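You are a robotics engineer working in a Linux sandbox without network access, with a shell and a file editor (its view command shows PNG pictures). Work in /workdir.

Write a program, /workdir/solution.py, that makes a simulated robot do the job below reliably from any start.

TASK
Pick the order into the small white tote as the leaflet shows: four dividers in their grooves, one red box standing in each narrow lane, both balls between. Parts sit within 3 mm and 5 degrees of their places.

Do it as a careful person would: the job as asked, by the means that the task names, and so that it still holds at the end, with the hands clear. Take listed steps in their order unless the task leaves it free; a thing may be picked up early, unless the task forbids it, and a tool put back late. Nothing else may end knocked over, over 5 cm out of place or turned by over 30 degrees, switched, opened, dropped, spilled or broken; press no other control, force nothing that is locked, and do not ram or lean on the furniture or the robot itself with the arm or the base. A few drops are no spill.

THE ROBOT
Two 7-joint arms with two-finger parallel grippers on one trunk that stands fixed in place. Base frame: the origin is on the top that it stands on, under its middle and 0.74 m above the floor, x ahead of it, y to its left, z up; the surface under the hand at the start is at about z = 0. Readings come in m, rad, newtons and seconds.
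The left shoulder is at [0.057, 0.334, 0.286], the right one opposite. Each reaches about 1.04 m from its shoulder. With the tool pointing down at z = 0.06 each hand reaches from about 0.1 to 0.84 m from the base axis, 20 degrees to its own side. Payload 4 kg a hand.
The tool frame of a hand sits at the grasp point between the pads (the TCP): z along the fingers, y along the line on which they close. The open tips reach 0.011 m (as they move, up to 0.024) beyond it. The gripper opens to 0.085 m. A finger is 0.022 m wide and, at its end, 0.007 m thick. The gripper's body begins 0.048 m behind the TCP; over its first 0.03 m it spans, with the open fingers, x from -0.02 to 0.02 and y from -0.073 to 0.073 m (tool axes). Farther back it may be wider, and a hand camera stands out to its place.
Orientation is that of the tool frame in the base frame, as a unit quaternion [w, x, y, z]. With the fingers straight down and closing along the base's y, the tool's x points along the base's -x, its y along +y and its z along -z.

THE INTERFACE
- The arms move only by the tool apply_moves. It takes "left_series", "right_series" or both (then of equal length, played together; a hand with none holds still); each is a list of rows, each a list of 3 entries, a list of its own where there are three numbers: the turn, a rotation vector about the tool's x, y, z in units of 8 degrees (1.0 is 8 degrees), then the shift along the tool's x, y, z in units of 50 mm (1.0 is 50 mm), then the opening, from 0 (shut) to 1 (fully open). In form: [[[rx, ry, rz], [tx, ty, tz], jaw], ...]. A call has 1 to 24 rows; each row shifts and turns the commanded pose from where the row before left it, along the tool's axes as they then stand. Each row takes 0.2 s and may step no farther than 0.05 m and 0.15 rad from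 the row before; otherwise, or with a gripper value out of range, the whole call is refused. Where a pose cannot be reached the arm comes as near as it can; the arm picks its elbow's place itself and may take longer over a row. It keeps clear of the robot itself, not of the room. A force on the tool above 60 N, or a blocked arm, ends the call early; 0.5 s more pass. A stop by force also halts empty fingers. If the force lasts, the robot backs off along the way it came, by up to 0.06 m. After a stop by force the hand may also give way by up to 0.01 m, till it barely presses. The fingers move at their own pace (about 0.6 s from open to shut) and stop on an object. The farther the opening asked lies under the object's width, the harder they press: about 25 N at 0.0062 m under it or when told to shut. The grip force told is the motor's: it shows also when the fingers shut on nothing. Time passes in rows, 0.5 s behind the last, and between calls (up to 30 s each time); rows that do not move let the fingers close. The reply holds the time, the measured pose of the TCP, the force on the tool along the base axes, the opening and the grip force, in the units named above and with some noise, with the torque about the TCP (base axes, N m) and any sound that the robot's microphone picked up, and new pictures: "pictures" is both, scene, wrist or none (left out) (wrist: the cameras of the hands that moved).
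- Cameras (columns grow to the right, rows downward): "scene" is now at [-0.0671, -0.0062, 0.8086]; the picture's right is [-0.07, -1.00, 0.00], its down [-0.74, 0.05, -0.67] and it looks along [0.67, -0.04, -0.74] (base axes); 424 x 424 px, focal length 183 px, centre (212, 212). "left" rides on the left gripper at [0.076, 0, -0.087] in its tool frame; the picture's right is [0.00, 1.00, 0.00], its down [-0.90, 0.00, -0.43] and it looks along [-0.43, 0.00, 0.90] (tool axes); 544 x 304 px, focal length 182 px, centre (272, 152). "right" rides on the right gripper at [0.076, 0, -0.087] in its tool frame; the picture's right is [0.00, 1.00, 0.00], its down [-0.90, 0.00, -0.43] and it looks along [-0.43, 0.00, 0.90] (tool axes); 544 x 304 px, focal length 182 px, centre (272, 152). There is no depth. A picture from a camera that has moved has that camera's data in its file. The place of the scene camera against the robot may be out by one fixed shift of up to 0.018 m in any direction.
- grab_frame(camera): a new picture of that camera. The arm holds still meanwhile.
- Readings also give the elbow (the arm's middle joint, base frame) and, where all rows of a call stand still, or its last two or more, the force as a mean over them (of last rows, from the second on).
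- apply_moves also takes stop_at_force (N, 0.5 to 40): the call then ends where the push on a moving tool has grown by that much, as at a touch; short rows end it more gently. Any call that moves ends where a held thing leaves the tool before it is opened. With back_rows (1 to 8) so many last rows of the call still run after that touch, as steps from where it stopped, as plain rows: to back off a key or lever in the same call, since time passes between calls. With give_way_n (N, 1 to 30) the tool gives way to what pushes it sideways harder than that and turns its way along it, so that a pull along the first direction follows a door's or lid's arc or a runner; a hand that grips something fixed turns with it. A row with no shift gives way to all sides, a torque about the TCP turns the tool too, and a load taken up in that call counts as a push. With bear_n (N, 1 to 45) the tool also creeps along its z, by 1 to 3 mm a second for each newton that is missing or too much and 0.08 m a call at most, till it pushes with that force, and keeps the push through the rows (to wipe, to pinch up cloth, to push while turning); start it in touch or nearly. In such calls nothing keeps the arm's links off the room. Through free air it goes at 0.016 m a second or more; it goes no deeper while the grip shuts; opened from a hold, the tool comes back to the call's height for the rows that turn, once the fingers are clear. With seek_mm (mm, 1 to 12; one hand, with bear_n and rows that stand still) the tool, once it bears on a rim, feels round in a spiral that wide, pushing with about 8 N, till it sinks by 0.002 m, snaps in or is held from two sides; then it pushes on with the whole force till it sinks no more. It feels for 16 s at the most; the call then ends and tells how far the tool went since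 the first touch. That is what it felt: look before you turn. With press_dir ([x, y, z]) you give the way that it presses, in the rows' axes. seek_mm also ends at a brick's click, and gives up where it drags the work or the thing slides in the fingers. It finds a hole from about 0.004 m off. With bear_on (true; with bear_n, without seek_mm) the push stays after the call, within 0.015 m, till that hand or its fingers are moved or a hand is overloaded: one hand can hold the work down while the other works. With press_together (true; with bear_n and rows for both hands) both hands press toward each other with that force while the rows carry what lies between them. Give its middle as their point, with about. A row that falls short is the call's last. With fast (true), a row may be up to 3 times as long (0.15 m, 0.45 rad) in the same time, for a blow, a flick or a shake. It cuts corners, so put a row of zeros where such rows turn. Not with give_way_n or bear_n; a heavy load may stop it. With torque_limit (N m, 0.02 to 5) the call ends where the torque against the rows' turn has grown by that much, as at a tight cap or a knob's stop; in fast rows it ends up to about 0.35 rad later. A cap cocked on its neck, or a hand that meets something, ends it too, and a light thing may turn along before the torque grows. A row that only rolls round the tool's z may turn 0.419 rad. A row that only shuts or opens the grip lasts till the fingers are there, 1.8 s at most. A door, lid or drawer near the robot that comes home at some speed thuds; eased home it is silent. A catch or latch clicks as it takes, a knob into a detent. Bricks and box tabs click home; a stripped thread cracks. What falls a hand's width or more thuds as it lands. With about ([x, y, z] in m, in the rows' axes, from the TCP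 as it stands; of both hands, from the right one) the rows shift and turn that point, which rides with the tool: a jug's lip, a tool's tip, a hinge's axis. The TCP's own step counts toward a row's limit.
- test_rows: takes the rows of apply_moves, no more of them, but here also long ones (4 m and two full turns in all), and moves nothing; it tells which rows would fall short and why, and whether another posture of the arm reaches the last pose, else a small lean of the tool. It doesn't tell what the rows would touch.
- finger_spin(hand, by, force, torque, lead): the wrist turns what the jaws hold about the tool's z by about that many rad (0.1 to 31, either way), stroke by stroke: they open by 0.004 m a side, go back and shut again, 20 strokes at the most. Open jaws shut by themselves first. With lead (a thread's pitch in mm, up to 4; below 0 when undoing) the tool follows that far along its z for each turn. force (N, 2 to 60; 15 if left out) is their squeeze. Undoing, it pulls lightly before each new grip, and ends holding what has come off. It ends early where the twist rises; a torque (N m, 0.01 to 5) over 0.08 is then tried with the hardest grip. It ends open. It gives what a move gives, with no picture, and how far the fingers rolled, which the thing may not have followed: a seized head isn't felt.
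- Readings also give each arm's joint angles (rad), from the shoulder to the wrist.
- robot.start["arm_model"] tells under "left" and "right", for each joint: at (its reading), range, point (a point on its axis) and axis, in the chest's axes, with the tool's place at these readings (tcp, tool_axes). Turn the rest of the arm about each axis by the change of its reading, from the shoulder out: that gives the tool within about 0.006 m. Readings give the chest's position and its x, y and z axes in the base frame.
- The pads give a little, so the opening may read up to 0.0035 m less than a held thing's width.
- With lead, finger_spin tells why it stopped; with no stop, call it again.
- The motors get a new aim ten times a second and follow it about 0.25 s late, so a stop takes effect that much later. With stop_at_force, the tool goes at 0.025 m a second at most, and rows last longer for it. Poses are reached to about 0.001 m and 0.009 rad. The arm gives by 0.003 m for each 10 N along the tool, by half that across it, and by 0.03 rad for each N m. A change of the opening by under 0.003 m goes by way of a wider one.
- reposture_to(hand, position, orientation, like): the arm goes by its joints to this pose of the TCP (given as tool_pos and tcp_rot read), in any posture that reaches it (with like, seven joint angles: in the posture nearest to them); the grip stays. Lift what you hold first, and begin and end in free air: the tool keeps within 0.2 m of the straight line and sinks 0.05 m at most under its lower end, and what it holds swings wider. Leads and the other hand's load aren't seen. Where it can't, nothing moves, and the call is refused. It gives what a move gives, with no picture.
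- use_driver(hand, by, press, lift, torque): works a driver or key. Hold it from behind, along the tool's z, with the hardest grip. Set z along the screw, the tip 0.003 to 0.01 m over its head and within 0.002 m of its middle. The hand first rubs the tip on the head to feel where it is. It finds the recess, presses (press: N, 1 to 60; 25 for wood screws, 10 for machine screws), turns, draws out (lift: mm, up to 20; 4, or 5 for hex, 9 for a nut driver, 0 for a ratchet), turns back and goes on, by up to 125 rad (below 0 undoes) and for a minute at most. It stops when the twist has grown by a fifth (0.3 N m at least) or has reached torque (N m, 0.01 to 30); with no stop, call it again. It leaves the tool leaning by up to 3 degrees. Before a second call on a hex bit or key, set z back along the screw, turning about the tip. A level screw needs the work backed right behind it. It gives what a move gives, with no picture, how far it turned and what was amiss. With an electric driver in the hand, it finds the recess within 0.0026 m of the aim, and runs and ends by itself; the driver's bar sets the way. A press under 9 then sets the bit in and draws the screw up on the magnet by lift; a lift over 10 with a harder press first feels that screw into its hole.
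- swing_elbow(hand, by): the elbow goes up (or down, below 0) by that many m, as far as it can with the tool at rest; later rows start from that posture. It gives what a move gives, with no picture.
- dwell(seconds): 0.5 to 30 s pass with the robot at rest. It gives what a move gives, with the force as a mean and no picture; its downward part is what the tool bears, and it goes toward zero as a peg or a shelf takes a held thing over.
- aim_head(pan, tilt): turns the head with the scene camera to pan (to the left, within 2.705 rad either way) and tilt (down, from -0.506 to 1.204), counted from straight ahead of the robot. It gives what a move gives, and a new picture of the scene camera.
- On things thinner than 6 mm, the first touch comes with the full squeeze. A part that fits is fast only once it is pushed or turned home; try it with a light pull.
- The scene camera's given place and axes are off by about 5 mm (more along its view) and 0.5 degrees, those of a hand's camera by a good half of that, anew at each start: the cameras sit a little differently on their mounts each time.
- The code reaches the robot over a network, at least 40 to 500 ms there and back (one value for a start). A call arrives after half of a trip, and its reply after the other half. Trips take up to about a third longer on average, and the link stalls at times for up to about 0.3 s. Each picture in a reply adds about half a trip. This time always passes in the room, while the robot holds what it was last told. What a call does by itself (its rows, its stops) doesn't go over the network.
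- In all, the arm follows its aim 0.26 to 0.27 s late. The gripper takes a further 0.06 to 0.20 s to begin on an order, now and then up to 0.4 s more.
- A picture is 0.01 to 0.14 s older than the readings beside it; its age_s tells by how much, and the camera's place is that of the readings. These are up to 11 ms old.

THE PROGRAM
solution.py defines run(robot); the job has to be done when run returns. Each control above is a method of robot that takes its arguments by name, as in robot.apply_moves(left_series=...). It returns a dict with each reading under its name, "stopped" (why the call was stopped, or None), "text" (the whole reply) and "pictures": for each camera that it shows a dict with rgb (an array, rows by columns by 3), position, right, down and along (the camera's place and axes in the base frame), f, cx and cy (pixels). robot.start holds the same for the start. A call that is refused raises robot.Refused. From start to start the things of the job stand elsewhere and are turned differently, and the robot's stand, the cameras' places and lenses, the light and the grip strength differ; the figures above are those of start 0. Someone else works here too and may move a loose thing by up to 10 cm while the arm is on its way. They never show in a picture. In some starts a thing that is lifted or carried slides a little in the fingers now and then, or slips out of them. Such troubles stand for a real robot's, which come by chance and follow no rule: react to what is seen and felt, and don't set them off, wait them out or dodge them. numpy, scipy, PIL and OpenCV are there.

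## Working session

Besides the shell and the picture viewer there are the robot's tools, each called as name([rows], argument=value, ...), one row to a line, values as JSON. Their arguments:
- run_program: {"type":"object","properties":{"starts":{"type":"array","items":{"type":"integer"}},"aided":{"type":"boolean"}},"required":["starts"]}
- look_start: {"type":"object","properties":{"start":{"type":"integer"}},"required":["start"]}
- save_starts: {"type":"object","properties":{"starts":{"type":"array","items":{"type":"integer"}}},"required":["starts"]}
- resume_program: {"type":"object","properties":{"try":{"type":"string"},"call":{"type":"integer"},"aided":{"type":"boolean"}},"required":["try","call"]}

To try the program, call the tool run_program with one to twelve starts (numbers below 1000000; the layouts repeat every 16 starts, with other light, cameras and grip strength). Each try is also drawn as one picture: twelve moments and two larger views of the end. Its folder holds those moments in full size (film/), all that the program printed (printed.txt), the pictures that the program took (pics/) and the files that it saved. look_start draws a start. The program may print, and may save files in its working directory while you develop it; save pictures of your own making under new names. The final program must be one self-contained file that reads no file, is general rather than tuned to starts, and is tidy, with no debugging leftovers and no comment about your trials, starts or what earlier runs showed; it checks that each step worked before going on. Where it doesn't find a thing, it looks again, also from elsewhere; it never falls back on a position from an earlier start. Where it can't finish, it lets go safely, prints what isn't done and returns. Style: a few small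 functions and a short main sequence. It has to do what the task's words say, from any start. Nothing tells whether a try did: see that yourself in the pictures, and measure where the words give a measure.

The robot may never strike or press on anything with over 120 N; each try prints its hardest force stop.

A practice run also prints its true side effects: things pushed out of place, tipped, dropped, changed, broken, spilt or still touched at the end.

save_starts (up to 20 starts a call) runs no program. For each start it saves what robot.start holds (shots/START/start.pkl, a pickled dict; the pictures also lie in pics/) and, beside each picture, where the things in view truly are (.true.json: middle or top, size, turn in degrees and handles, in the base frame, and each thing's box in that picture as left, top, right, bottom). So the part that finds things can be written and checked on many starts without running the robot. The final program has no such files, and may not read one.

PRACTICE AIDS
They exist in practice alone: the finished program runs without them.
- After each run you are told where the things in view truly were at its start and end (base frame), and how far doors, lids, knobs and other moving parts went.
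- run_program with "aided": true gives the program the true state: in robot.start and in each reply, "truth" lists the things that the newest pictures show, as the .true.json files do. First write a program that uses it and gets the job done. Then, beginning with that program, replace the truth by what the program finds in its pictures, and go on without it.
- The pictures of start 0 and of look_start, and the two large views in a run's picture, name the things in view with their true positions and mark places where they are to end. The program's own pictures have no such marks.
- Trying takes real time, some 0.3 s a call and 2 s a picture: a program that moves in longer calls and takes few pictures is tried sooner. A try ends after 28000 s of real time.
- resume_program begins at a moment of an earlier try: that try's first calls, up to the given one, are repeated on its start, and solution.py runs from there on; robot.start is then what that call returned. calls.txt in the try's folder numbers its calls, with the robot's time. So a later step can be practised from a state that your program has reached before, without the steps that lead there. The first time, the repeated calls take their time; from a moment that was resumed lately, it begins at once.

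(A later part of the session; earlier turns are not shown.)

run_program(starts=[1000,1001,1002,1003,1004,1005,1006,1007], aided=true)

```text
start 1000: the program ran to its end; ended at 1153 s after 673 calls; force stops 0; side effects: none; picture: runs/038_start1000/film.png
truly, at the start (base frame, m): short divider middle [0.44, 0.209, 0.036], turned 90.0 degrees; short divider middle [0.44, 0.251, 0.036], turned 90.0 degrees; short divider middle [0.44, 0.299, 0.036], turned 90.0 degrees; short divider middle [0.44, 0.341, 0.036], turned 90.0 degrees; small red box middle [0.475, -0.372, 0.05], turned -180.0 degrees; small red box middle [0.475, -0.317, 0.05], turned -180.0 degrees; small red box middle [0.475, -0.262, 0.05], turned -180.0 degrees; small red box middle [0.475, -0.207, 0.05], turned -180.0 degrees; toy football middle [0.595, 0.22, 0.029], turned 100.0 degrees; toy ball middle [0.595, 0.31, 0.029], turned 100.0 degrees; leaflet middle [0.208, 0.033, 0.133], turned 97.0 degrees; small order tote middle [0.475, 0.0, 0.038], turned 90.0 degrees
truly, at the end (base frame, m): short divider middle [0.476, 0.07, 0.036], turned 90.0 degrees; short divider middle [0.476, -0.07, 0.036], turned 90.0 degrees; short divider middle [0.476, 0.035, 0.036], turned 90.0 degrees; short divider middle [0.477, -0.035, 0.036], turned 90.0 degrees; small red box middle [0.476, -0.052, 0.05], turned -180.0 degrees; small red box middle [0.658, -0.191, 0.01], turned 91.0 degrees; small red box middle [0.475, 0.053, 0.05], turned -179.0 degrees; small red box middle [0.476, 0.089, 0.05], turned -180.0 degrees; toy football middle [0.595, 0.22, 0.029], turned 100.0 degrees; toy ball middle [0.595, 0.31, 0.029], turned 100.0 degrees
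1143.7 EV D D D D R DROP-45 SLIP(put) off[-1, -104, 0] R tool SLIP(put) R fallen shift fallen shift fallen shift fallen shift fallen shift fallen bench DROP-119 SLIP(set_down) fallen shift fallen shift fallen shift fallen shift FAILED(me to sit at its place) elbow 0.43
1148.7 END d0 d0 d0 d1 r1 r[181, -105, -40] r1 r2 f[91, 219, -1] p[150, 309, -1]

start 1001: the program ran to its end; ended at 730 s after 474 calls; force stops 0; side effects: none; picture: runs/038_start1001/film.png
truly, at the start (base frame, m): short divider middle [0.44, 0.309, 0.036], turned 90.0 degrees; short divider middle [0.44, 0.351, 0.036], turned 90.0 degrees; short divider middle [0.44, 0.399, 0.036], turned 90.0 degrees; short divider middle [0.44, 0.441, 0.036], turned 90.0 degrees; small red box middle [0.475, -0.272, 0.05], turned -180.0 degrees; small red box middle [0.475, -0.217, 0.05], turned -180.0 degrees; small red box middle [0.475, -0.162, 0.05], turned -180.0 degrees; small red box middle [0.475, -0.107, 0.05], turned -180.0 degrees; toy football middle [0.595, 0.32, 0.029], turned 100.0 degrees; toy ball middle [0.595, 0.41, 0.029], turned 100.0 degrees; leaflet middle [0.215, -0.02, 0.133], turned 108.0 degrees; small order tote middle [0.475, 0.1, 0.038], turned 90.0 degrees
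truly, at the end (base frame, m): short divider middle [0.478, 0.172, 0.036], turned 90.0 degrees; short divider middle [0.475, 0.031, 0.036], turned 89.0 degrees; short divider middle [0.475, 0.137, 0.036], turned 90.0 degrees; short divider middle [0.476, 0.067, 0.036], turned 89.0 degrees; small red box middle [0.475, 0.014, 0.05], turned -1.0 degrees; small red box middle [0.475, 0.052, 0.051], turned 179.0 degrees; small red box middle [0.477, 0.154, 0.05], turned 179.0 degrees; small red box middle [0.476, 0.189, 0.05], turned 180.0 degrees; toy football middle [0.595, 0.32, 0.029], turned 100.0 degrees; toy ball middle [0.595, 0.41, 0.029], turned 100.0 degrees
 722.4 EV D D D D DROP-86 SLIP(put) off[-2, -202, 72] R R R DROP-98 SLIP(put) off[-4, 9, 47] fallen bench hang2 tool SLIP(put) R elbow 0.52
 726.8 END d1 d1 d1 d0 r1 r[-1, 2, 1] r1 r1 f[88, 219, -1] p[145, 309, -1]

start 1002: the program ran to its end; ended at 1150 s after 702 calls; force stops 0; side effects: none; picture: runs/038_start1002/film.png
truly, at the start (base frame, m): short divider middle [0.44, 0.309, 0.036], turned 90.0 degrees; short divider middle [0.44, 0.351, 0.036], turned 90.0 degrees; short divider middle [0.44, 0.399, 0.036], turned 90.0 degrees; short divider middle [0.44, 0.441, 0.036], turned 90.0 degrees; small red box middle [0.475, -0.273, 0.05], turned 180.0 degrees; small red box middle [0.475, -0.218, 0.05], turned 180.0 degrees; small red box middle [0.475, -0.163, 0.05], turned 180.0 degrees; small red box middle [0.475, -0.108, 0.05], turned 180.0 degrees; toy football middle [0.595, 0.32, 0.029], turned 100.0 degrees; toy ball middle [0.595, 0.41, 0.029], turned 100.0 degrees; leaflet middle [0.197, -0.012, 0.133], turned 102.0 degrees; small order tote middle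 [0.475, 0.1, 0.038], turned 90.0 degrees
truly, at the end (base frame, m): short divider middle [0.476, 0.172, 0.036], turned 90.0 degrees; short divider middle [0.475, 0.032, 0.036], turned 90.0 degrees; short divider middle [0.475, 0.137, 0.036], turned 90.0 degrees; short divider middle [0.475, 0.067, 0.036], turned 90.0 degrees; small red box middle [0.475, 0.05, 0.05], turned 179.0 degrees; small red box middle [0.474, 0.154, 0.05], turned 180.0 degrees; small red box middle [0.639, -0.105, 0.01], turned 71.0 degrees; small red box middle [0.475, 0.188, 0.05], turned 180.0 degrees; toy football middle [0.595, 0.32, 0.029], turned 100.0 degrees; toy ball middle [0.595, 0.41, 0.029], turned 100.0 degrees
1144.2 EV D D D D R DROP-119 SLIP(put) R off[1, 2, 0] nudge off[0, -2, 0] nudge R fallen shift fallen bench DROP-121 reach SLIP(set_down) reach fallen shift fallen shift fallen shift fallen shift fallen shift fallen shift fallen shift fallen shift FAILED(me to sit at its place) elbow 0.40
1147.6 END d1 d1 d1 d1 r2 r1 r[165, -118, -40] r1 f[90, 220, -1] p[147, 310, -1]

start 1003: the program ran to its end; ended at 474 s after 326 calls; force stops 0; side effects: none; picture: runs/038_start1003/film.png
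truly, at the start (base frame, m): short divider middle [0.44, 0.209, 0.036], turned 90.0 degrees; short divider middle [0.44, 0.251, 0.036], turned 90.0 degrees; short divider middle [0.44, 0.299, 0.036], turned 90.0 degrees; short divider middle [0.44, 0.341, 0.036], turned 90.0 degrees; small red box middle [0.475, -0.373, 0.05], turned 180.0 degrees; small red box middle [0.475, -0.318, 0.05], turned 180.0 degrees; small red box middle [0.475, -0.263, 0.05], turned 180.0 degrees; small red box middle [0.475, -0.208, 0.05], turned 180.0 degrees; toy football middle [0.595, 0.22, 0.029], turned 100.0 degrees; toy ball middle [0.595, 0.31, 0.029], turned 100.0 degrees; small order tote middle [0.475, 0.0, 0.038], turned 90.0 degrees; leaflet middle [0.212, 0.048, 0.133], turned 85.0 degrees
truly, at the end (base frame, m): short divider middle [0.476, 0.068, 0.036], turned 90.0 degrees; short divider middle [0.476, -0.071, 0.036], turned 90.0 degrees; short divider middle [0.477, 0.033, 0.036], turned 90.0 degrees; short divider middle [0.476, -0.036, 0.036], turned 90.0 degrees; small red box middle [0.478, -0.089, 0.05], turned 180.0 degrees; small red box middle [0.476, -0.054, 0.05], turned 180.0 degrees; small red box middle [0.478, 0.051, 0.05], turned 179.0 degrees; small red box middle [0.476, 0.086, 0.05], turned 180.0 degrees; toy football middle [0.595, 0.22, 0.029], turned 100.0 degrees; toy ball middle [0.595, 0.31, 0.029], turned 100.0 degrees
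 464.9 EV D D D D DROP-57 SLIP(put) off[0, -146, 0] R R DROP-68 SLIP(put) off[0, -34, 0] R R elbow 0.56
 469.8 END d2 d1 d0 d1 r2 r1 r1 r2 f[87, 223, -1] p[145, 313, -1]

start 1004: the program ran to its end; ended at 1296 s after 660 calls; force stops 0; side effects: none; picture: runs/038_start1004/film.png
truly, at the start (base frame, m): short divider middle [0.44, 0.209, 0.036], turned 90.0 degrees; short divider middle [0.44, 0.251, 0.036], turned 90.0 degrees; short divider middle [0.44, 0.299, 0.036], turned 90.0 degrees; short divider middle [0.44, 0.341, 0.036], turned 90.0 degrees; small red box middle [0.475, -0.372, 0.05], turned -180.0 degrees; small red box middle [0.475, -0.317, 0.05], turned -180.0 degrees; small red box middle [0.475, -0.262, 0.05], turned -180.0 degrees; small red box middle [0.475, -0.207, 0.05], turned -180.0 degrees; toy football middle [0.595, 0.22, 0.029], turned 100.0 degrees; toy ball middle [0.595, 0.31, 0.029], turned 100.0 degrees; leaflet middle [0.202, -0.014, 0.133], turned 79.0 degrees; small order tote middle [0.475, 0.0, 0.038], turned 90.0 degrees
truly, at the end (base frame, m): short divider middle [0.476, 0.07, 0.036], turned 90.0 degrees; short divider middle [0.475, -0.071, 0.036], turned 90.0 degrees; short divider middle [0.475, 0.035, 0.036], turned 90.0 degrees; short divider middle [0.475, -0.035, 0.036], turned 90.0 degrees; small red box middle [0.474, -0.052, 0.05], turned -180.0 degrees; small red box middle [0.474, 0.052, 0.05], turned -180.0 degrees; small red box middle [0.641, -0.214, 0.01], turned -5.0 degrees; small red box middle [0.474, 0.086, 0.05], turned 180.0 degrees; toy football middle [0.595, 0.22, 0.029], turned 100.0 degrees; toy ball middle [0.595, 0.31, 0.029], turned 100.0 degrees
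1285.8 EV D D D D R DROP-114 SLIP(put) R R fallen shift fallen bench DROP-92 SLIP(set_down) fallen shift fallen shift fallen shift fallen shift fallen shift fallen shift fallen shift fallen shift FAILED(me to sit at its place) elbow 0.51
1291.2 END d1 d1 d0 d0 r1 r1 r[167, -126, -40] r2 f[90, 221, -1] p[147, 311, -1]

start 1005: the program ran to its end; ended at 938 s after 538 calls; force stops 0; side effects: none; picture: runs/038_start1005/film.png
truly, at the start (base frame, m): short divider middle [0.44, 0.109, 0.036], turned 90.0 degrees; short divider middle [0.44, 0.151, 0.036], turned 90.0 degrees; short divider middle [0.44, 0.199, 0.036], turned 90.0 degrees; short divider middle [0.44, 0.241, 0.036], turned 90.0 degrees; small red box middle [0.475, -0.472, 0.05], turned -180.0 degrees; small red box middle [0.475, -0.417, 0.05], turned -180.0 degrees; small red box middle [0.475, -0.362, 0.05], turned -180.0 degrees; small red box middle [0.475, -0.307, 0.05], turned -180.0 degrees; toy football middle [0.595, 0.12, 0.029], turned 100.0 degrees; toy ball middle [0.595, 0.21, 0.029], turned 100.0 degrees; leaflet middle [0.224, 0.022, 0.133], turned 89.0 degrees; small order tote middle [0.475, -0.1, 0.038], turned 90.0 degrees
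truly, at the end (base frame, m): short divider middle [0.477, -0.028, 0.036], turned 90.0 degrees; short divider middle [0.478, -0.062, 0.036], turned 90.0 degrees; short divider middle [0.478, -0.133, 0.036], turned 90.0 degrees; small red box middle [0.475, -0.186, 0.05], turned 0.0 degrees; small red box middle [0.476, -0.151, 0.05], turned -180.0 degrees; small red box middle [0.476, -0.046, 0.05], turned 180.0 degrees; small red box middle [0.476, -0.01, 0.05], turned -180.0 degrees; toy football middle [0.595, 0.12, 0.029], turned 100.0 degrees; toy ball middle [0.595, 0.21, 0.029], turned 100.0 degrees
 929.5 EV D D D D DROP57 SLIP(put) off[-2, -6, 31] fallen shift off[5, 17, 38] fallen bench hang-4 R R R DROP-122 SLIP(put) fallen shift fallen bench hang6 R elbow 0.46
 934.1 END d0 d0 d1 d1 r2 r1 r1 r1 f[90, 218, -1] p[148, 308, -1]

start 1006: the program ran to its end; ended at 682 s after 435 calls; force stops 0; side effects: none; picture: runs/038_start1006/film.png
truly, at the start (base frame, m): short divider middle [0.44, 0.309, 0.036], turned 90.0 degrees; short divider middle [0.44, 0.351, 0.036], turned 90.0 degrees; short divider middle [0.44, 0.399, 0.036], turned 90.0 degrees; short divider middle [0.44, 0.441, 0.036], turned 90.0 degrees; small red box middle [0.475, -0.273, 0.05], turned 180.0 degrees; small red box middle [0.475, -0.218, 0.05], turned 180.0 degrees; small red box middle [0.475, -0.163, 0.05], turned 180.0 degrees; small red box middle [0.475, -0.108, 0.05], turned 180.0 degrees; toy football middle [0.595, 0.32, 0.029], turned 100.0 degrees; toy ball middle [0.595, 0.41, 0.029], turned 100.0 degrees; leaflet middle [0.214, 0.011, 0.133], turned 85.0 degrees; small order tote middle [0.475, 0.1, 0.038], turned 90.0 degrees
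truly, at the end (base frame, m): short divider middle [0.477, 0.171, 0.036], turned 90.0 degrees; short divider middle [0.476, 0.032, 0.036], turned 90.0 degrees; short divider middle [0.476, 0.136, 0.036], turned 90.0 degrees; short divider middle [0.475, 0.066, 0.036], turned 90.0 degrees; small red box middle [0.475, 0.049, 0.05], turned -180.0 degrees; small red box middle [0.476, 0.153, 0.05], turned -180.0 degrees; small red box middle [0.476, 0.19, 0.05], turned -180.0 degrees; small red box middle [0.476, 0.015, 0.05], turned 0.0 degrees; toy football middle [0.595, 0.32, 0.029], turned 100.0 degrees; toy ball middle [0.595, 0.41, 0.029], turned 100.0 degrees
 673.9 EV D D D D DROP84 SLIP(put) R R DROP-63 SLIP(put) off[0, -29, 0] R fallen shift fallen bench hang0 R elbow 0.43
 678.3 END d2 d0 d1 d1 r1 r2 r1 r1 f[91, 218, -1] p[149, 308, -1]

start 1007: the program ran to its end; ended at 603 s after 388 calls; force stops 0; side effects: none; picture: runs/038_start1007/film.png
truly, at the start (base frame, m): short divider middle [0.44, 0.109, 0.036], turned 90.0 degrees; short divider middle [0.44, 0.151, 0.036], turned 90.0 degrees; short divider middle [0.44, 0.199, 0.036], turned 90.0 degrees; short divider middle [0.44, 0.241, 0.036], turned 90.0 degrees; small red box middle [0.475, -0.472, 0.05], turned -180.0 degrees; small red box middle [0.475, -0.417, 0.05], turned -180.0 degrees; small red box middle [0.475, -0.362, 0.05], turned -180.0 degrees; small red box middle [0.475, -0.307, 0.05], turned -180.0 degrees; toy football middle [0.595, 0.12, 0.029], turned 100.0 degrees; toy ball middle [0.595, 0.21, 0.029], turned 100.0 degrees; leaflet middle [0.208, 0.03, 0.133], turned 80.0 degrees; small order tote middle [0.475, -0.1, 0.038], turned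 90.0 degrees
truly, at the end (base frame, m): short divider middle [0.474, -0.028, 0.036], turned 91.0 degrees; short divider middle [0.477, -0.168, 0.036], turned 91.0 degrees; short divider middle [0.475, -0.064, 0.036], turned 91.0 degrees; short divider middle [0.476, -0.134, 0.036], turned 91.0 degrees; small red box middle [0.477, -0.151, 0.05], turned -179.0 degrees; small red box middle [0.474, -0.046, 0.05], turned -179.0 degrees; small red box middle [0.475, -0.01, 0.05], turned -179.0 degrees; small red box middle [0.477, -0.187, 0.05], turned 1.0 degrees; toy football middle [0.595, 0.12, 0.029], turned 100.0 degrees; toy ball middle [0.595, 0.21, 0.029], turned 100.0 degrees
 595.2 EV D D D D DROP-70 SLIP(put) R R DROP-60 SLIP(put) off[-5, 49, 0] R fallen shift fallen bench hang0 R elbow 0.46
 599.5 END d2 d1 d1 d0 r1 r2 r2 r1 f[92, 218, -1] p[151, 308, -1]
```

```bash
cd /workdir && cat dev/build.sh && wc -l dev/p*.py
```

```text
#!/bin/bash
cd /workdir/dev; cat p?_*.py > clean.py
if [ "$1" = clean ]; then cp clean.py ../solution.py; else cat clean.py $1 wrap.py > ../solution.py; fi
python -m pyflakes clean.py 2>/dev/null; python -c "import ast;ast.parse(open('/workdir/solution.py').read())"; wc -l clean.py
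  381 dev/p1_vision.py
  242 dev/p2_hand.py
  450 dev/p3_job.py
 1073 total
```

```bash
cd /workdir && cat dev/p1_vision.py
```

```text
"""Packs the order into the small white tote: four dividers, four red boxes and two balls.

Lengths are in metres and angles in radians. A part's own axes are x along its length,
y through its thickness and z up its height. The tote's x runs along its lanes, away from the robot.
"""
from collections import namedtuple
from itertools import product

import cv2
import numpy as np
from scipy.ndimage import binary_closing, binary_fill_holes, binary_opening, map_coordinates
from scipy.optimize import least_squares
from scipy.spatial.transform import Rotation

X, Y, Z = np.eye(3)
DEG = np.pi / 180


# ---------------------------------------------------------------- geometry

def turn(vector):
    return Rotation.from_rotvec(vector).as_matrix()


def unit(vectors):
    return vectors / np.linalg.norm(vectors, axis=-1, keepdims=True)


def grid(*steps):
    return np.stack(np.meshgrid(*steps), axis=-1).reshape(-1, 3)


class Pose(namedtuple("Pose", "position axes")):
    """A place and three axes, the columns of a matrix."""

    def at(self, points):
        return self.position + np.asarray(points) @ self.axes.T

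    def local(self, points):
        return (np.asarray(points) - self.position) @ self.axes

    def seen_from(self, frame):
        return Pose(frame.local(self.position), frame.axes.T @ self.axes)

    def carrying(self, held):
        return Pose(self.at(held.position), self.axes @ held.axes)

    def nudged(self, shift=(0, 0, 0), rotation=(0, 0, 0)):
        """Shifted and turned in its own axes."""
        return Pose(self.at(shift), self.axes @ turn(rotation))


def heading_of(axes):
    return np.arctan2(axes[1, 0], axes[0, 0])


def upright(position, heading):
    return Pose(np.array(position, float), turn(heading * Z))


def stands(pose):
    return np.allclose(pose.axes[:, 2], Z)


def facing(pose, direction):
    """The pose or the same turned half round, whichever has its x toward the direction."""
    return pose if pose.axes[:, 0] @ direction > 0 else pose.nudged(rotation=np.pi * Z)


# ---------------------------------------------------------------- the things

def whiteness(view):
    return view.rgb.min(axis=2)


def redness(view):
    red, green, blue = (view.rgb / view.cast).transpose(2, 0, 1)
    return np.clip((red - np.maximum(green, blue)) / (red + 0.1), 0.1, 0.6) / 2


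def warmth(view):
    return redness(view) + view.rgb[..., 0] - 0.3 * view.rgb[..., 2]


def rectangle(length, width, z, corner, spacing=0.004):
    """Points round a level rectangle: one row of [point, outward, tangent] for each."""
    rows = []
    for out, along, half, span in ((X, Y, length / 2, width), (Y, X, width / 2, length)):
        count = max(3, round(span / spacing))
        for side, share in product((1, -1), (np.arange(count) + 0.5) / count - 0.5):
            rows.append([side * half * out + share * (span - 2 * corner) * along + z * Z, side * out, along])
    return np.array(rows)


def patches(points, normals, area, dark=0):
    """Spots that share this much of a part's skin: rows of [point, normal, area, dark]."""
    return np.c_[points, normals + 0 * points, np.tile([area / len(points), dark], (len(points), 1))]


def block_skin(size):
    """Three faces of a block. Each stands for the opposite one as well."""
    wide, narrow = np.linspace(-0.475, 0.475, 6), (-0.3, 0.3)
    return np.vstack([patches(grid(wide, 0.5, wide) * size, Y, 1),
                      patches(grid(0.5, narrow, wide) * size, X, size[1] / size[0]),
                      patches(grid(wide, narrow, 0.5) * size, Z, size[1] / size[2])])


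def divider_skin(size):
    face = grid(np.linspace(-0.475, 0.475, 8), 0.5, np.linspace(-0.475, 0.475, 5)) * size
    slots = grid((-0.029, 0, 0.029), 0, (0.004, 0.011, 0.018, 0.025))
    return np.vstack([patches(face, Y, 1), patches(slots, Y, 1, dark=1)])


def half_sphere(count):
    height, angle = (np.arange(count) + 0.5) / count, 2.4 * np.arange(count)
    return np.c_[np.sqrt(1 - height ** 2)[:, None] * np.c_[np.cos(angle), np.sin(angle)], height]


def blackness(out):
    """From 0 to 1, how far the football is black in these directions: its pentagons are, its hexagons are not."""
    def nearest(*faces):
        middles = [np.roll(np.multiply(face, [1, side, 1]), k) for face in faces for side in (1, -1) for k in range(3)]
        return np.abs(out @ unit(np.array(middles)).T).max(axis=1)

    return 0.5 + 0.5 * np.tanh((0.974 * nearest((0, 1, 1.618)) - nearest((1, 1, 1), (0, 1.618, 0.618))) / 0.03)


def ball_skin(patterned):
    """Half of a ball. Each spot stands for the opposite one as well."""
    out = half_sphere(160)
    dark = patterned & (blackness(out) > 0.5)
    return np.c_[BALL_RADIUS * out, out, (1 + 3 * dark) * 2 / len(out), dark]


# colour tells a thing from what lies round it; shade places the edges of its top exactly.
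Kind = namedtuple("Kind", "name size colour shade top skin")

RIM_Z, FLOOR_Z, BALL_RADIUS = 0.075, 0.005, 0.025
TOTE = Kind("tote", np.array([0.166, 0.247, 0.075]), whiteness, whiteness, np.vstack([
    rectangle(0.166, 0.247, RIM_Z, corner=0.012),
    rectangle(0.126, 0.207, RIM_Z - 0.0017, corner=0.008) * [[1], [-1], [1]]]), None)
DIVIDER = Kind("divider", np.array([0.124, 0.003, 0.062]), whiteness, whiteness,
               rectangle(0.124, 0.003, 0.031, corner=0.001), divider_skin([0.124, 0.003, 0.062]))
BOX = Kind("red box", np.array([0.115, 0.020, 0.090]), redness, warmth,
           rectangle(0.115, 0.020, 0.045, corner=0.002), block_skin([0.115, 0.020, 0.090]))
FOOTBALL = Kind("football", np.full(3, 2 * BALL_RADIUS), whiteness, None, None, ball_skin(True))
PINK_BALL = Kind("pink ball", np.full(3, 2 * BALL_RADIUS), redness, None, None, ball_skin(False))

# Something known to be there, as a block. A lined one shows dark lines, as a divider's slots do.
Block = namedtuple("Block", "pose size colour lined", defaults=[None, False])


def is_ball(kind):
    return kind is FOOTBALL or kind is PINK_BALL


def tote_blocks(tote):
    """The tote's floor, rim, walls and grooves, and the corners of the jig that it sits in."""
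    def blocks(size, middles, *looks):
        return [Block(tote.nudged(middle), np.array(size), *looks) for middle in middles]

    return (blocks((0.126, 0.207, FLOOR_Z), grid(0, 0, FLOOR_Z / 2), whiteness)
            + blocks((0.02, 0.247, 0.004), grid((-0.073, 0.073), 0, 0.073), whiteness)
            + blocks((0.166, 0.02, 0.004), grid(0, (-0.1135, 0.1135), 0.073), whiteness)
            + blocks((0.003, 0.213, 0.072), grid((-0.0645, 0.0645), 0, 0.036), whiteness)
            + blocks((0.132, 0.003, 0.072), grid(0, (-0.105, 0.105), 0.036), whiteness)
            + blocks((0.005, 0.013, 0.064), grid((-0.061, 0.061), np.arange(-2, 3) * 0.035, 0.032), whiteness, True)
            + blocks((0.03, 0.012, 0.008), grid((-0.065, 0.065), (-0.115, 0.115), 0.004)))


# ---------------------------------------------------------------- seeing standing things by their tops

class View:
    """A picture and its camera. mount corrects the camera's given place and axes; grey is how it shows grey."""

    def __init__(self, picture, mount=np.zeros(6), grey=np.ones(3)):
        axes = Rotation.from_matrix(np.transpose([picture[k] for k in ("right", "down", "along")]))
        self.given = Pose(np.array(picture["position"], float), axes.as_matrix())
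        self.camera = self.given.nudged(mount[:3], mount[3:])
        self.focal, self.centre = picture["f"], np.array([picture["cx"], picture["cy"]]) - 0.5
        self.rgb = cv2.GaussianBlur(np.asarray(picture["rgb"], np.float32) / 255, (0, 0), 0.6)
        self.cast = np.float32(grey / np.mean(grey))

    def project(self, points):
        local = self.camera.local(points)
        return local[..., :2] / np.maximum(local[..., 2:], 1e-3) * self.focal + self.centre

    def depths(self, blocks):
        """How far ahead the nearest of the blocks is, at each pixel."""
        rows, columns = np.indices(self.rgb.shape[:2])
        rays = np.dstack([(np.dstack([columns, rows]) - self.centre) / self.focal, np.ones(rows.shape)])
        depths = np.full(rows.shape, np.inf)
        for pose, size, *_ in blocks:
            slope = 1 / (rays @ self.camera.axes.T @ pose.axes + 1e-9)
            middle, half = -pose.local(self.camera.position) * slope, np.abs(slope) * (size / 2 + 0.0005)
            near, far = (middle - half).max(axis=2), (middle + half).min(axis=2)
            depths = np.minimum(depths, np.where((0 < near) & (near < far), near, np.inf))
        return depths


def sample(image, pixels):
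    """The image at these pixels; NaN outside of it."""
    return map_coordinates(image, [pixels[..., 1], pixels[..., 0]], output=float, order=1, cval=np.nan)


def find_edges(view, kind, pose, reach):
    """Looks across the top's outline for where the thing's tone falls off: pixels, normals, found."""
    points, out, along = kind.top.transpose(1, 0, 2)
    pixels = view.project(pose.at(points))
    normals = unit(view.project(pose.at(points + 0.001 * along)) - pixels)[:, ::-1] * [1, -1]
    normals *= np.sign(np.sum((view.project(pose.at(points + 0.001 * out)) - pixels) * normals, axis=1))[:, None]
    steps = np.arange(-reach - 0.5, reach + 0.6, 0.25)
    lines = pixels[:, None] + steps[:, None] * normals[:, None]
    profiles = sample(kind.shade(view), lines)
    fall = np.nan_to_num(profiles[:, :-4] - profiles[:, 4:])
    best = fall.argmax(axis=1)
    rows, inner = np.arange(len(best)), best.clip(1, fall.shape[1] - 2)
    before, peak, after = (fall[rows, inner + k] for k in (-1, 0, 1))
    offset = steps[inner + 2] + 0.125 * (before - after) / np.minimum(before - 2 * peak + after, -1e-6)
    found = (peak > 0.012) & (best == inner) & np.isfinite(profiles).all(axis=1)
    if kind is TOTE:
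        hidden = (view.rgb.max(axis=2) < 0.25) | (redness(view) > 0.12)
        found &= sample(hidden.astype(float), lines).max(axis=1) == 0
    return pixels + offset[:, None] * normals, normals, found


def fit(views, kind, pose, mount=None):
    """Lays the top's outline on the edges in the views: the pose, and the share of the outline seen.

    With mount, the correction of the views' camera is fitted as well, and is left in that array.
    """
    def placed(values):
        return pose.nudged(0.02 * np.r_[values[:2], 0], 0.2 * values[2] * Z)

    def misses(values):
        points, spread, result = placed(values).at(kind.top[:, 0]), 0.2 * values[3], []
        for view, (pixels, normals, found) in zip(views, edges):
            if mount is not None:
                mount[:] = np.r_[0.003 * values[4:7], 0.006 * values[7:]]
                view.camera = view.given.nudged(mount[:3], mount[3:])
            result.append(np.sum((view.project(points) - pixels) * normals, axis=1)[found] + spread)
        return np.concatenate(result)

    def costs(values):
        miss = misses(values) / (0.15 * reach)
        return np.r_[np.sign(miss) * np.sqrt(np.log1p(miss ** 2)), values]

    values = np.zeros(4 if mount is None else 10)
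    for reach in (7, 4, 3, 2) if kind is BOX else (5, 3, 2):
        edges = [find_edges(view, kind, placed(values), reach) for view in views]
        values = least_squares(costs, values, method="lm").x
    return placed(values), np.sum(np.abs(misses(values)) < 0.7) / len(views) / len(kind.top)


def spot(views, kind, middle, span, cell=0.0015, depth=0.002, count=6):
    """The likeliest upright poses within span of middle, and at its height: [(score, pose)]."""
    steps = np.arange(-span, span, cell)
    points, out, _ = kind.top[::1 + len(kind.top) // 80].transpose(1, 0, 2)
    plane = middle + steps[:, None, None] * X + steps[None, :, None] * Y + points[0, 2] * Z
    plan = np.min([sample(kind.colour(view), view.project(plane)) for view in views], axis=0)
    pad = int(max(kind.size) / cell)
    plan = np.pad(np.float32(plan), pad, constant_values=np.nan)

    def shifted(image, offset):
        i, j = np.round(offset[:2] / cell).astype(int) + pad
        return image[i:i + len(steps), j:j + len(steps)]

    best, headings = np.zeros((2, len(steps), len(steps)), np.float32)
    for heading in np.arange(0, np.pi, 3 * cell / max(kind.size)):
        axes, score, falls = turn(heading * Z), 0, {}
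        for point, normal in zip(points @ axes.T, out @ axes.T):
            if tuple(normal) not in falls:
                i, j = np.round(normal[:2] * depth / cell).astype(int)
                fall = np.roll(plan, (i, j), (0, 1)) - np.roll(plan, (-i, -j), (0, 1))
                falls[tuple(normal)] = np.nan_to_num(fall / 0.1).clip(-1, 1) / len(points)
            score = score + shifted(falls[tuple(normal)], point)
        headings[score > best] = heading
        best = np.maximum(best, score)
    found = []
    for _ in range(count):
        i, j = np.unravel_index(best.argmax(), best.shape)
        pose = upright(middle + [steps[i], steps[j], 0], headings[i, j])
        found.append((float(best[i, j]), pose))
        best[(np.abs(pose.local(plane)[..., :2]) < kind.size[:2] / 2 + 0.01).all(axis=2)] = 0
    return found


# ---------------------------------------------------------------- seeing balls and fallen parts by their skins

def clues(view, kind, known):
    """For each pixel, how much it speaks for the part's plain skin, and for a dark mark on it."""
    tone = kind.colour(view)
    if kind.colour is whiteness:
        breadth, faint, deep = (5, 0, 0.1) if kind is DIVIDER else (19, 0.3, 0.6)
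        red, white = view.rgb[..., 0] + 0.001, 1.2 * np.median(tone)
        filled = cv2.morphologyEx(np.dstack([red, tone]), cv2.MORPH_CLOSE, np.ones((breadth, breadth)))
        alike, dark = tone > white, np.clip((1 - red / filled[..., 0] - faint) / (deep - faint), 0, 1)
        if kind is DIVIDER:
            dark *= (filled[..., 1] > white) & np.isinf(view.depths([block for block in known if block.lined]))
    else:
        alike, dark = binary_fill_holes(binary_closing(tone > 0.1, np.ones((7, 7)))), 0 * tone
        if kind is BOX:  # its glow on the tote's wall is only faintly red
            alike = binary_fill_holes(alike & ~binary_opening((0.07 < tone) & (tone < 0.22), np.ones((5, 5))))
    plain = np.where(alike, 1, np.where(view.rgb.max(axis=2) < 0.25, -0.3, -1))
    plain[np.isfinite(view.depths([block for block in known if block.colour is kind.colour]))] = 0
    return np.dstack([plain - dark, dark]).astype(np.float32)


def match(view, clue, depths, kind, positions, axes):
    """How well the part's skin, at each of these poses, fits the clues of one view."""
    points, normals, area, dark = np.split(np.float32(kind.skin), [3, 6, 7], axis=1)
    middles, axes = np.float32(view.camera.local(positions)), np.float32(view.camera.axes.T @ axes)
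    toward = -np.einsum("ni,nij->nj", unit(middles), axes) @ normals.T
    across = 2 * np.sum(points * normals, axis=1)[:, None] * normals
    spots = middles[:, None] + (points - (toward < 0)[..., None] * across) @ axes.transpose(0, 2, 1)
    column, row = (np.int32(spots[..., k] / spots[..., 2] * view.focal + (view.centre[k] + 0.5)) for k in (0, 1))
    at = row.clip(0, len(depths) - 1), column.clip(0, depths.shape[1] - 1)
    shown = (at[0] == row) & (at[1] == column) & (spots[..., 2] < depths[at] + 0.002)
    nearness = (view.camera.position[2] - 0.03) / (view.camera.position[2] - positions[:, 2])
    return (np.where(shown, clue[(*at, np.int32(dark.T))], -0.1) * np.abs(toward)) @ area[:, 0] * nearness ** 2


def search(views, kind, ground, room, known):
    """The likeliest pose of a part that lies anyhow, and its score.

    It may be off the ground's middle, and above it, by as much as room says. Many poses are tried
    and the best are refined. What is known may hide the part, or account for its colour.
    """
    def heights(axes):
        return Z * (BALL_RADIUS if is_ball(kind) else np.abs(axes[:, 2:]) @ kind.size / 2)

    def scores(positions, axes, blur):
        lenient = np.array([1, 1 + blur * (kind is DIVIDER)], np.float32)
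        fits = []
        for view, clue, depths in evidence:
            blurred = cv2.GaussianBlur(clue, (0, 0), blur) * lenient - [0, 0.3 / blur]
            fits.append(match(view, blurred, depths, kind, positions, axes))
        feet = ground.local(positions - heights(axes))
        return np.mean(fits, axis=0) - 100 * np.abs(feet - feet.clip(least, room)).sum(axis=1)

    evidence = [(view, clues(view, kind, known), view.depths(known)) for view in views]
    random, count, least = np.random.default_rng(), 30000, np.multiply(room, [-1, -1, 0])
    axes = Rotation.from_euler("ZYX", random.uniform(-1, 1, (count, 3)) * [np.pi, 0.6, 1.8]).as_matrix()
    positions = ground.at(least + (room - least) * random.random((count, 3)) ** [1, 1, 3]) + heights(axes)
    best = np.argsort(-scores(positions, axes, 3))[:300]
    for heat in np.geomspace(1, 0.06, 30):
        steps = random.normal(0, heat, (len(best), 3000 // len(best), 6))
        steps *= random.random(steps.shape) < 0.5
        steps[:, :3] = np.c_[np.zeros((3, 3)), [0 * X, X, Y / 2]] * np.pi / 0.2  # as it is, turned over, on end
        positions = (positions[best, None] + 0.008 * steps[..., :3]).reshape(-1, 3)
        axes = axes[best].repeat(steps.shape[1], axis=0) @ turn(0.2 * steps[..., 3:].reshape(-1, 3))
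        score = scores(positions, axes, 0.5 + 2.5 * heat).reshape(steps.shape[:2])
        best = score.argmax(axis=1) + np.arange(len(best)) * steps.shape[1]
        best = best[np.argsort(-score.max(axis=1))[:int(0.9 * len(best))]]
    return Pose(positions[best[0]], axes[best[0]]), float(score.max())


def fit_football(views, pose):
    """The football's exact place on its ground, from laying its pattern on the pictures."""
    def placed(values):
        return Pose(pose.position + 0.001 * np.r_[values[:2], 0], pose.axes @ turn(0.04 * values[2:]))

    def misses(values):
        ball, result = placed(values), []
        for view in views:
            out = sphere[sphere @ unit(view.camera.position - pose.position) > 0.4]
            seen = np.nan_to_num(sample(view.rgb[..., 0], view.project(ball.position + BALL_RADIUS * out)))
            white = 1 - blackness(out @ ball.axes)
            lighting = np.c_[np.ones(len(out)), white, white[:, None] * out]
            result.append(seen - lighting @ np.linalg.lstsq(lighting, seen, rcond=None)[0])
        return np.concatenate(result)

    sphere = np.vstack([half_sphere(750), -half_sphere(750)])
    return placed(least_squares(misses, np.zeros(5), method="lm").x)


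def fit_hanging_box(view, tool, held):
    """A box that was caught askew stays so: its pose in the tool's axes, from laying its outline on the picture."""
    tips, clue = upright(0.02 * Z, 0), clues(view, BOX, [])[..., 0]
    ways = [tips.nudged(rotation=angle * DEG * X).carrying(held.seen_from(tips)) for angle in range(-24, 25, 2)]
    return max(ways, key=lambda way: clue[np.isfinite(view.depths([Block(tool.carrying(way), BOX.size)]))].sum())
```

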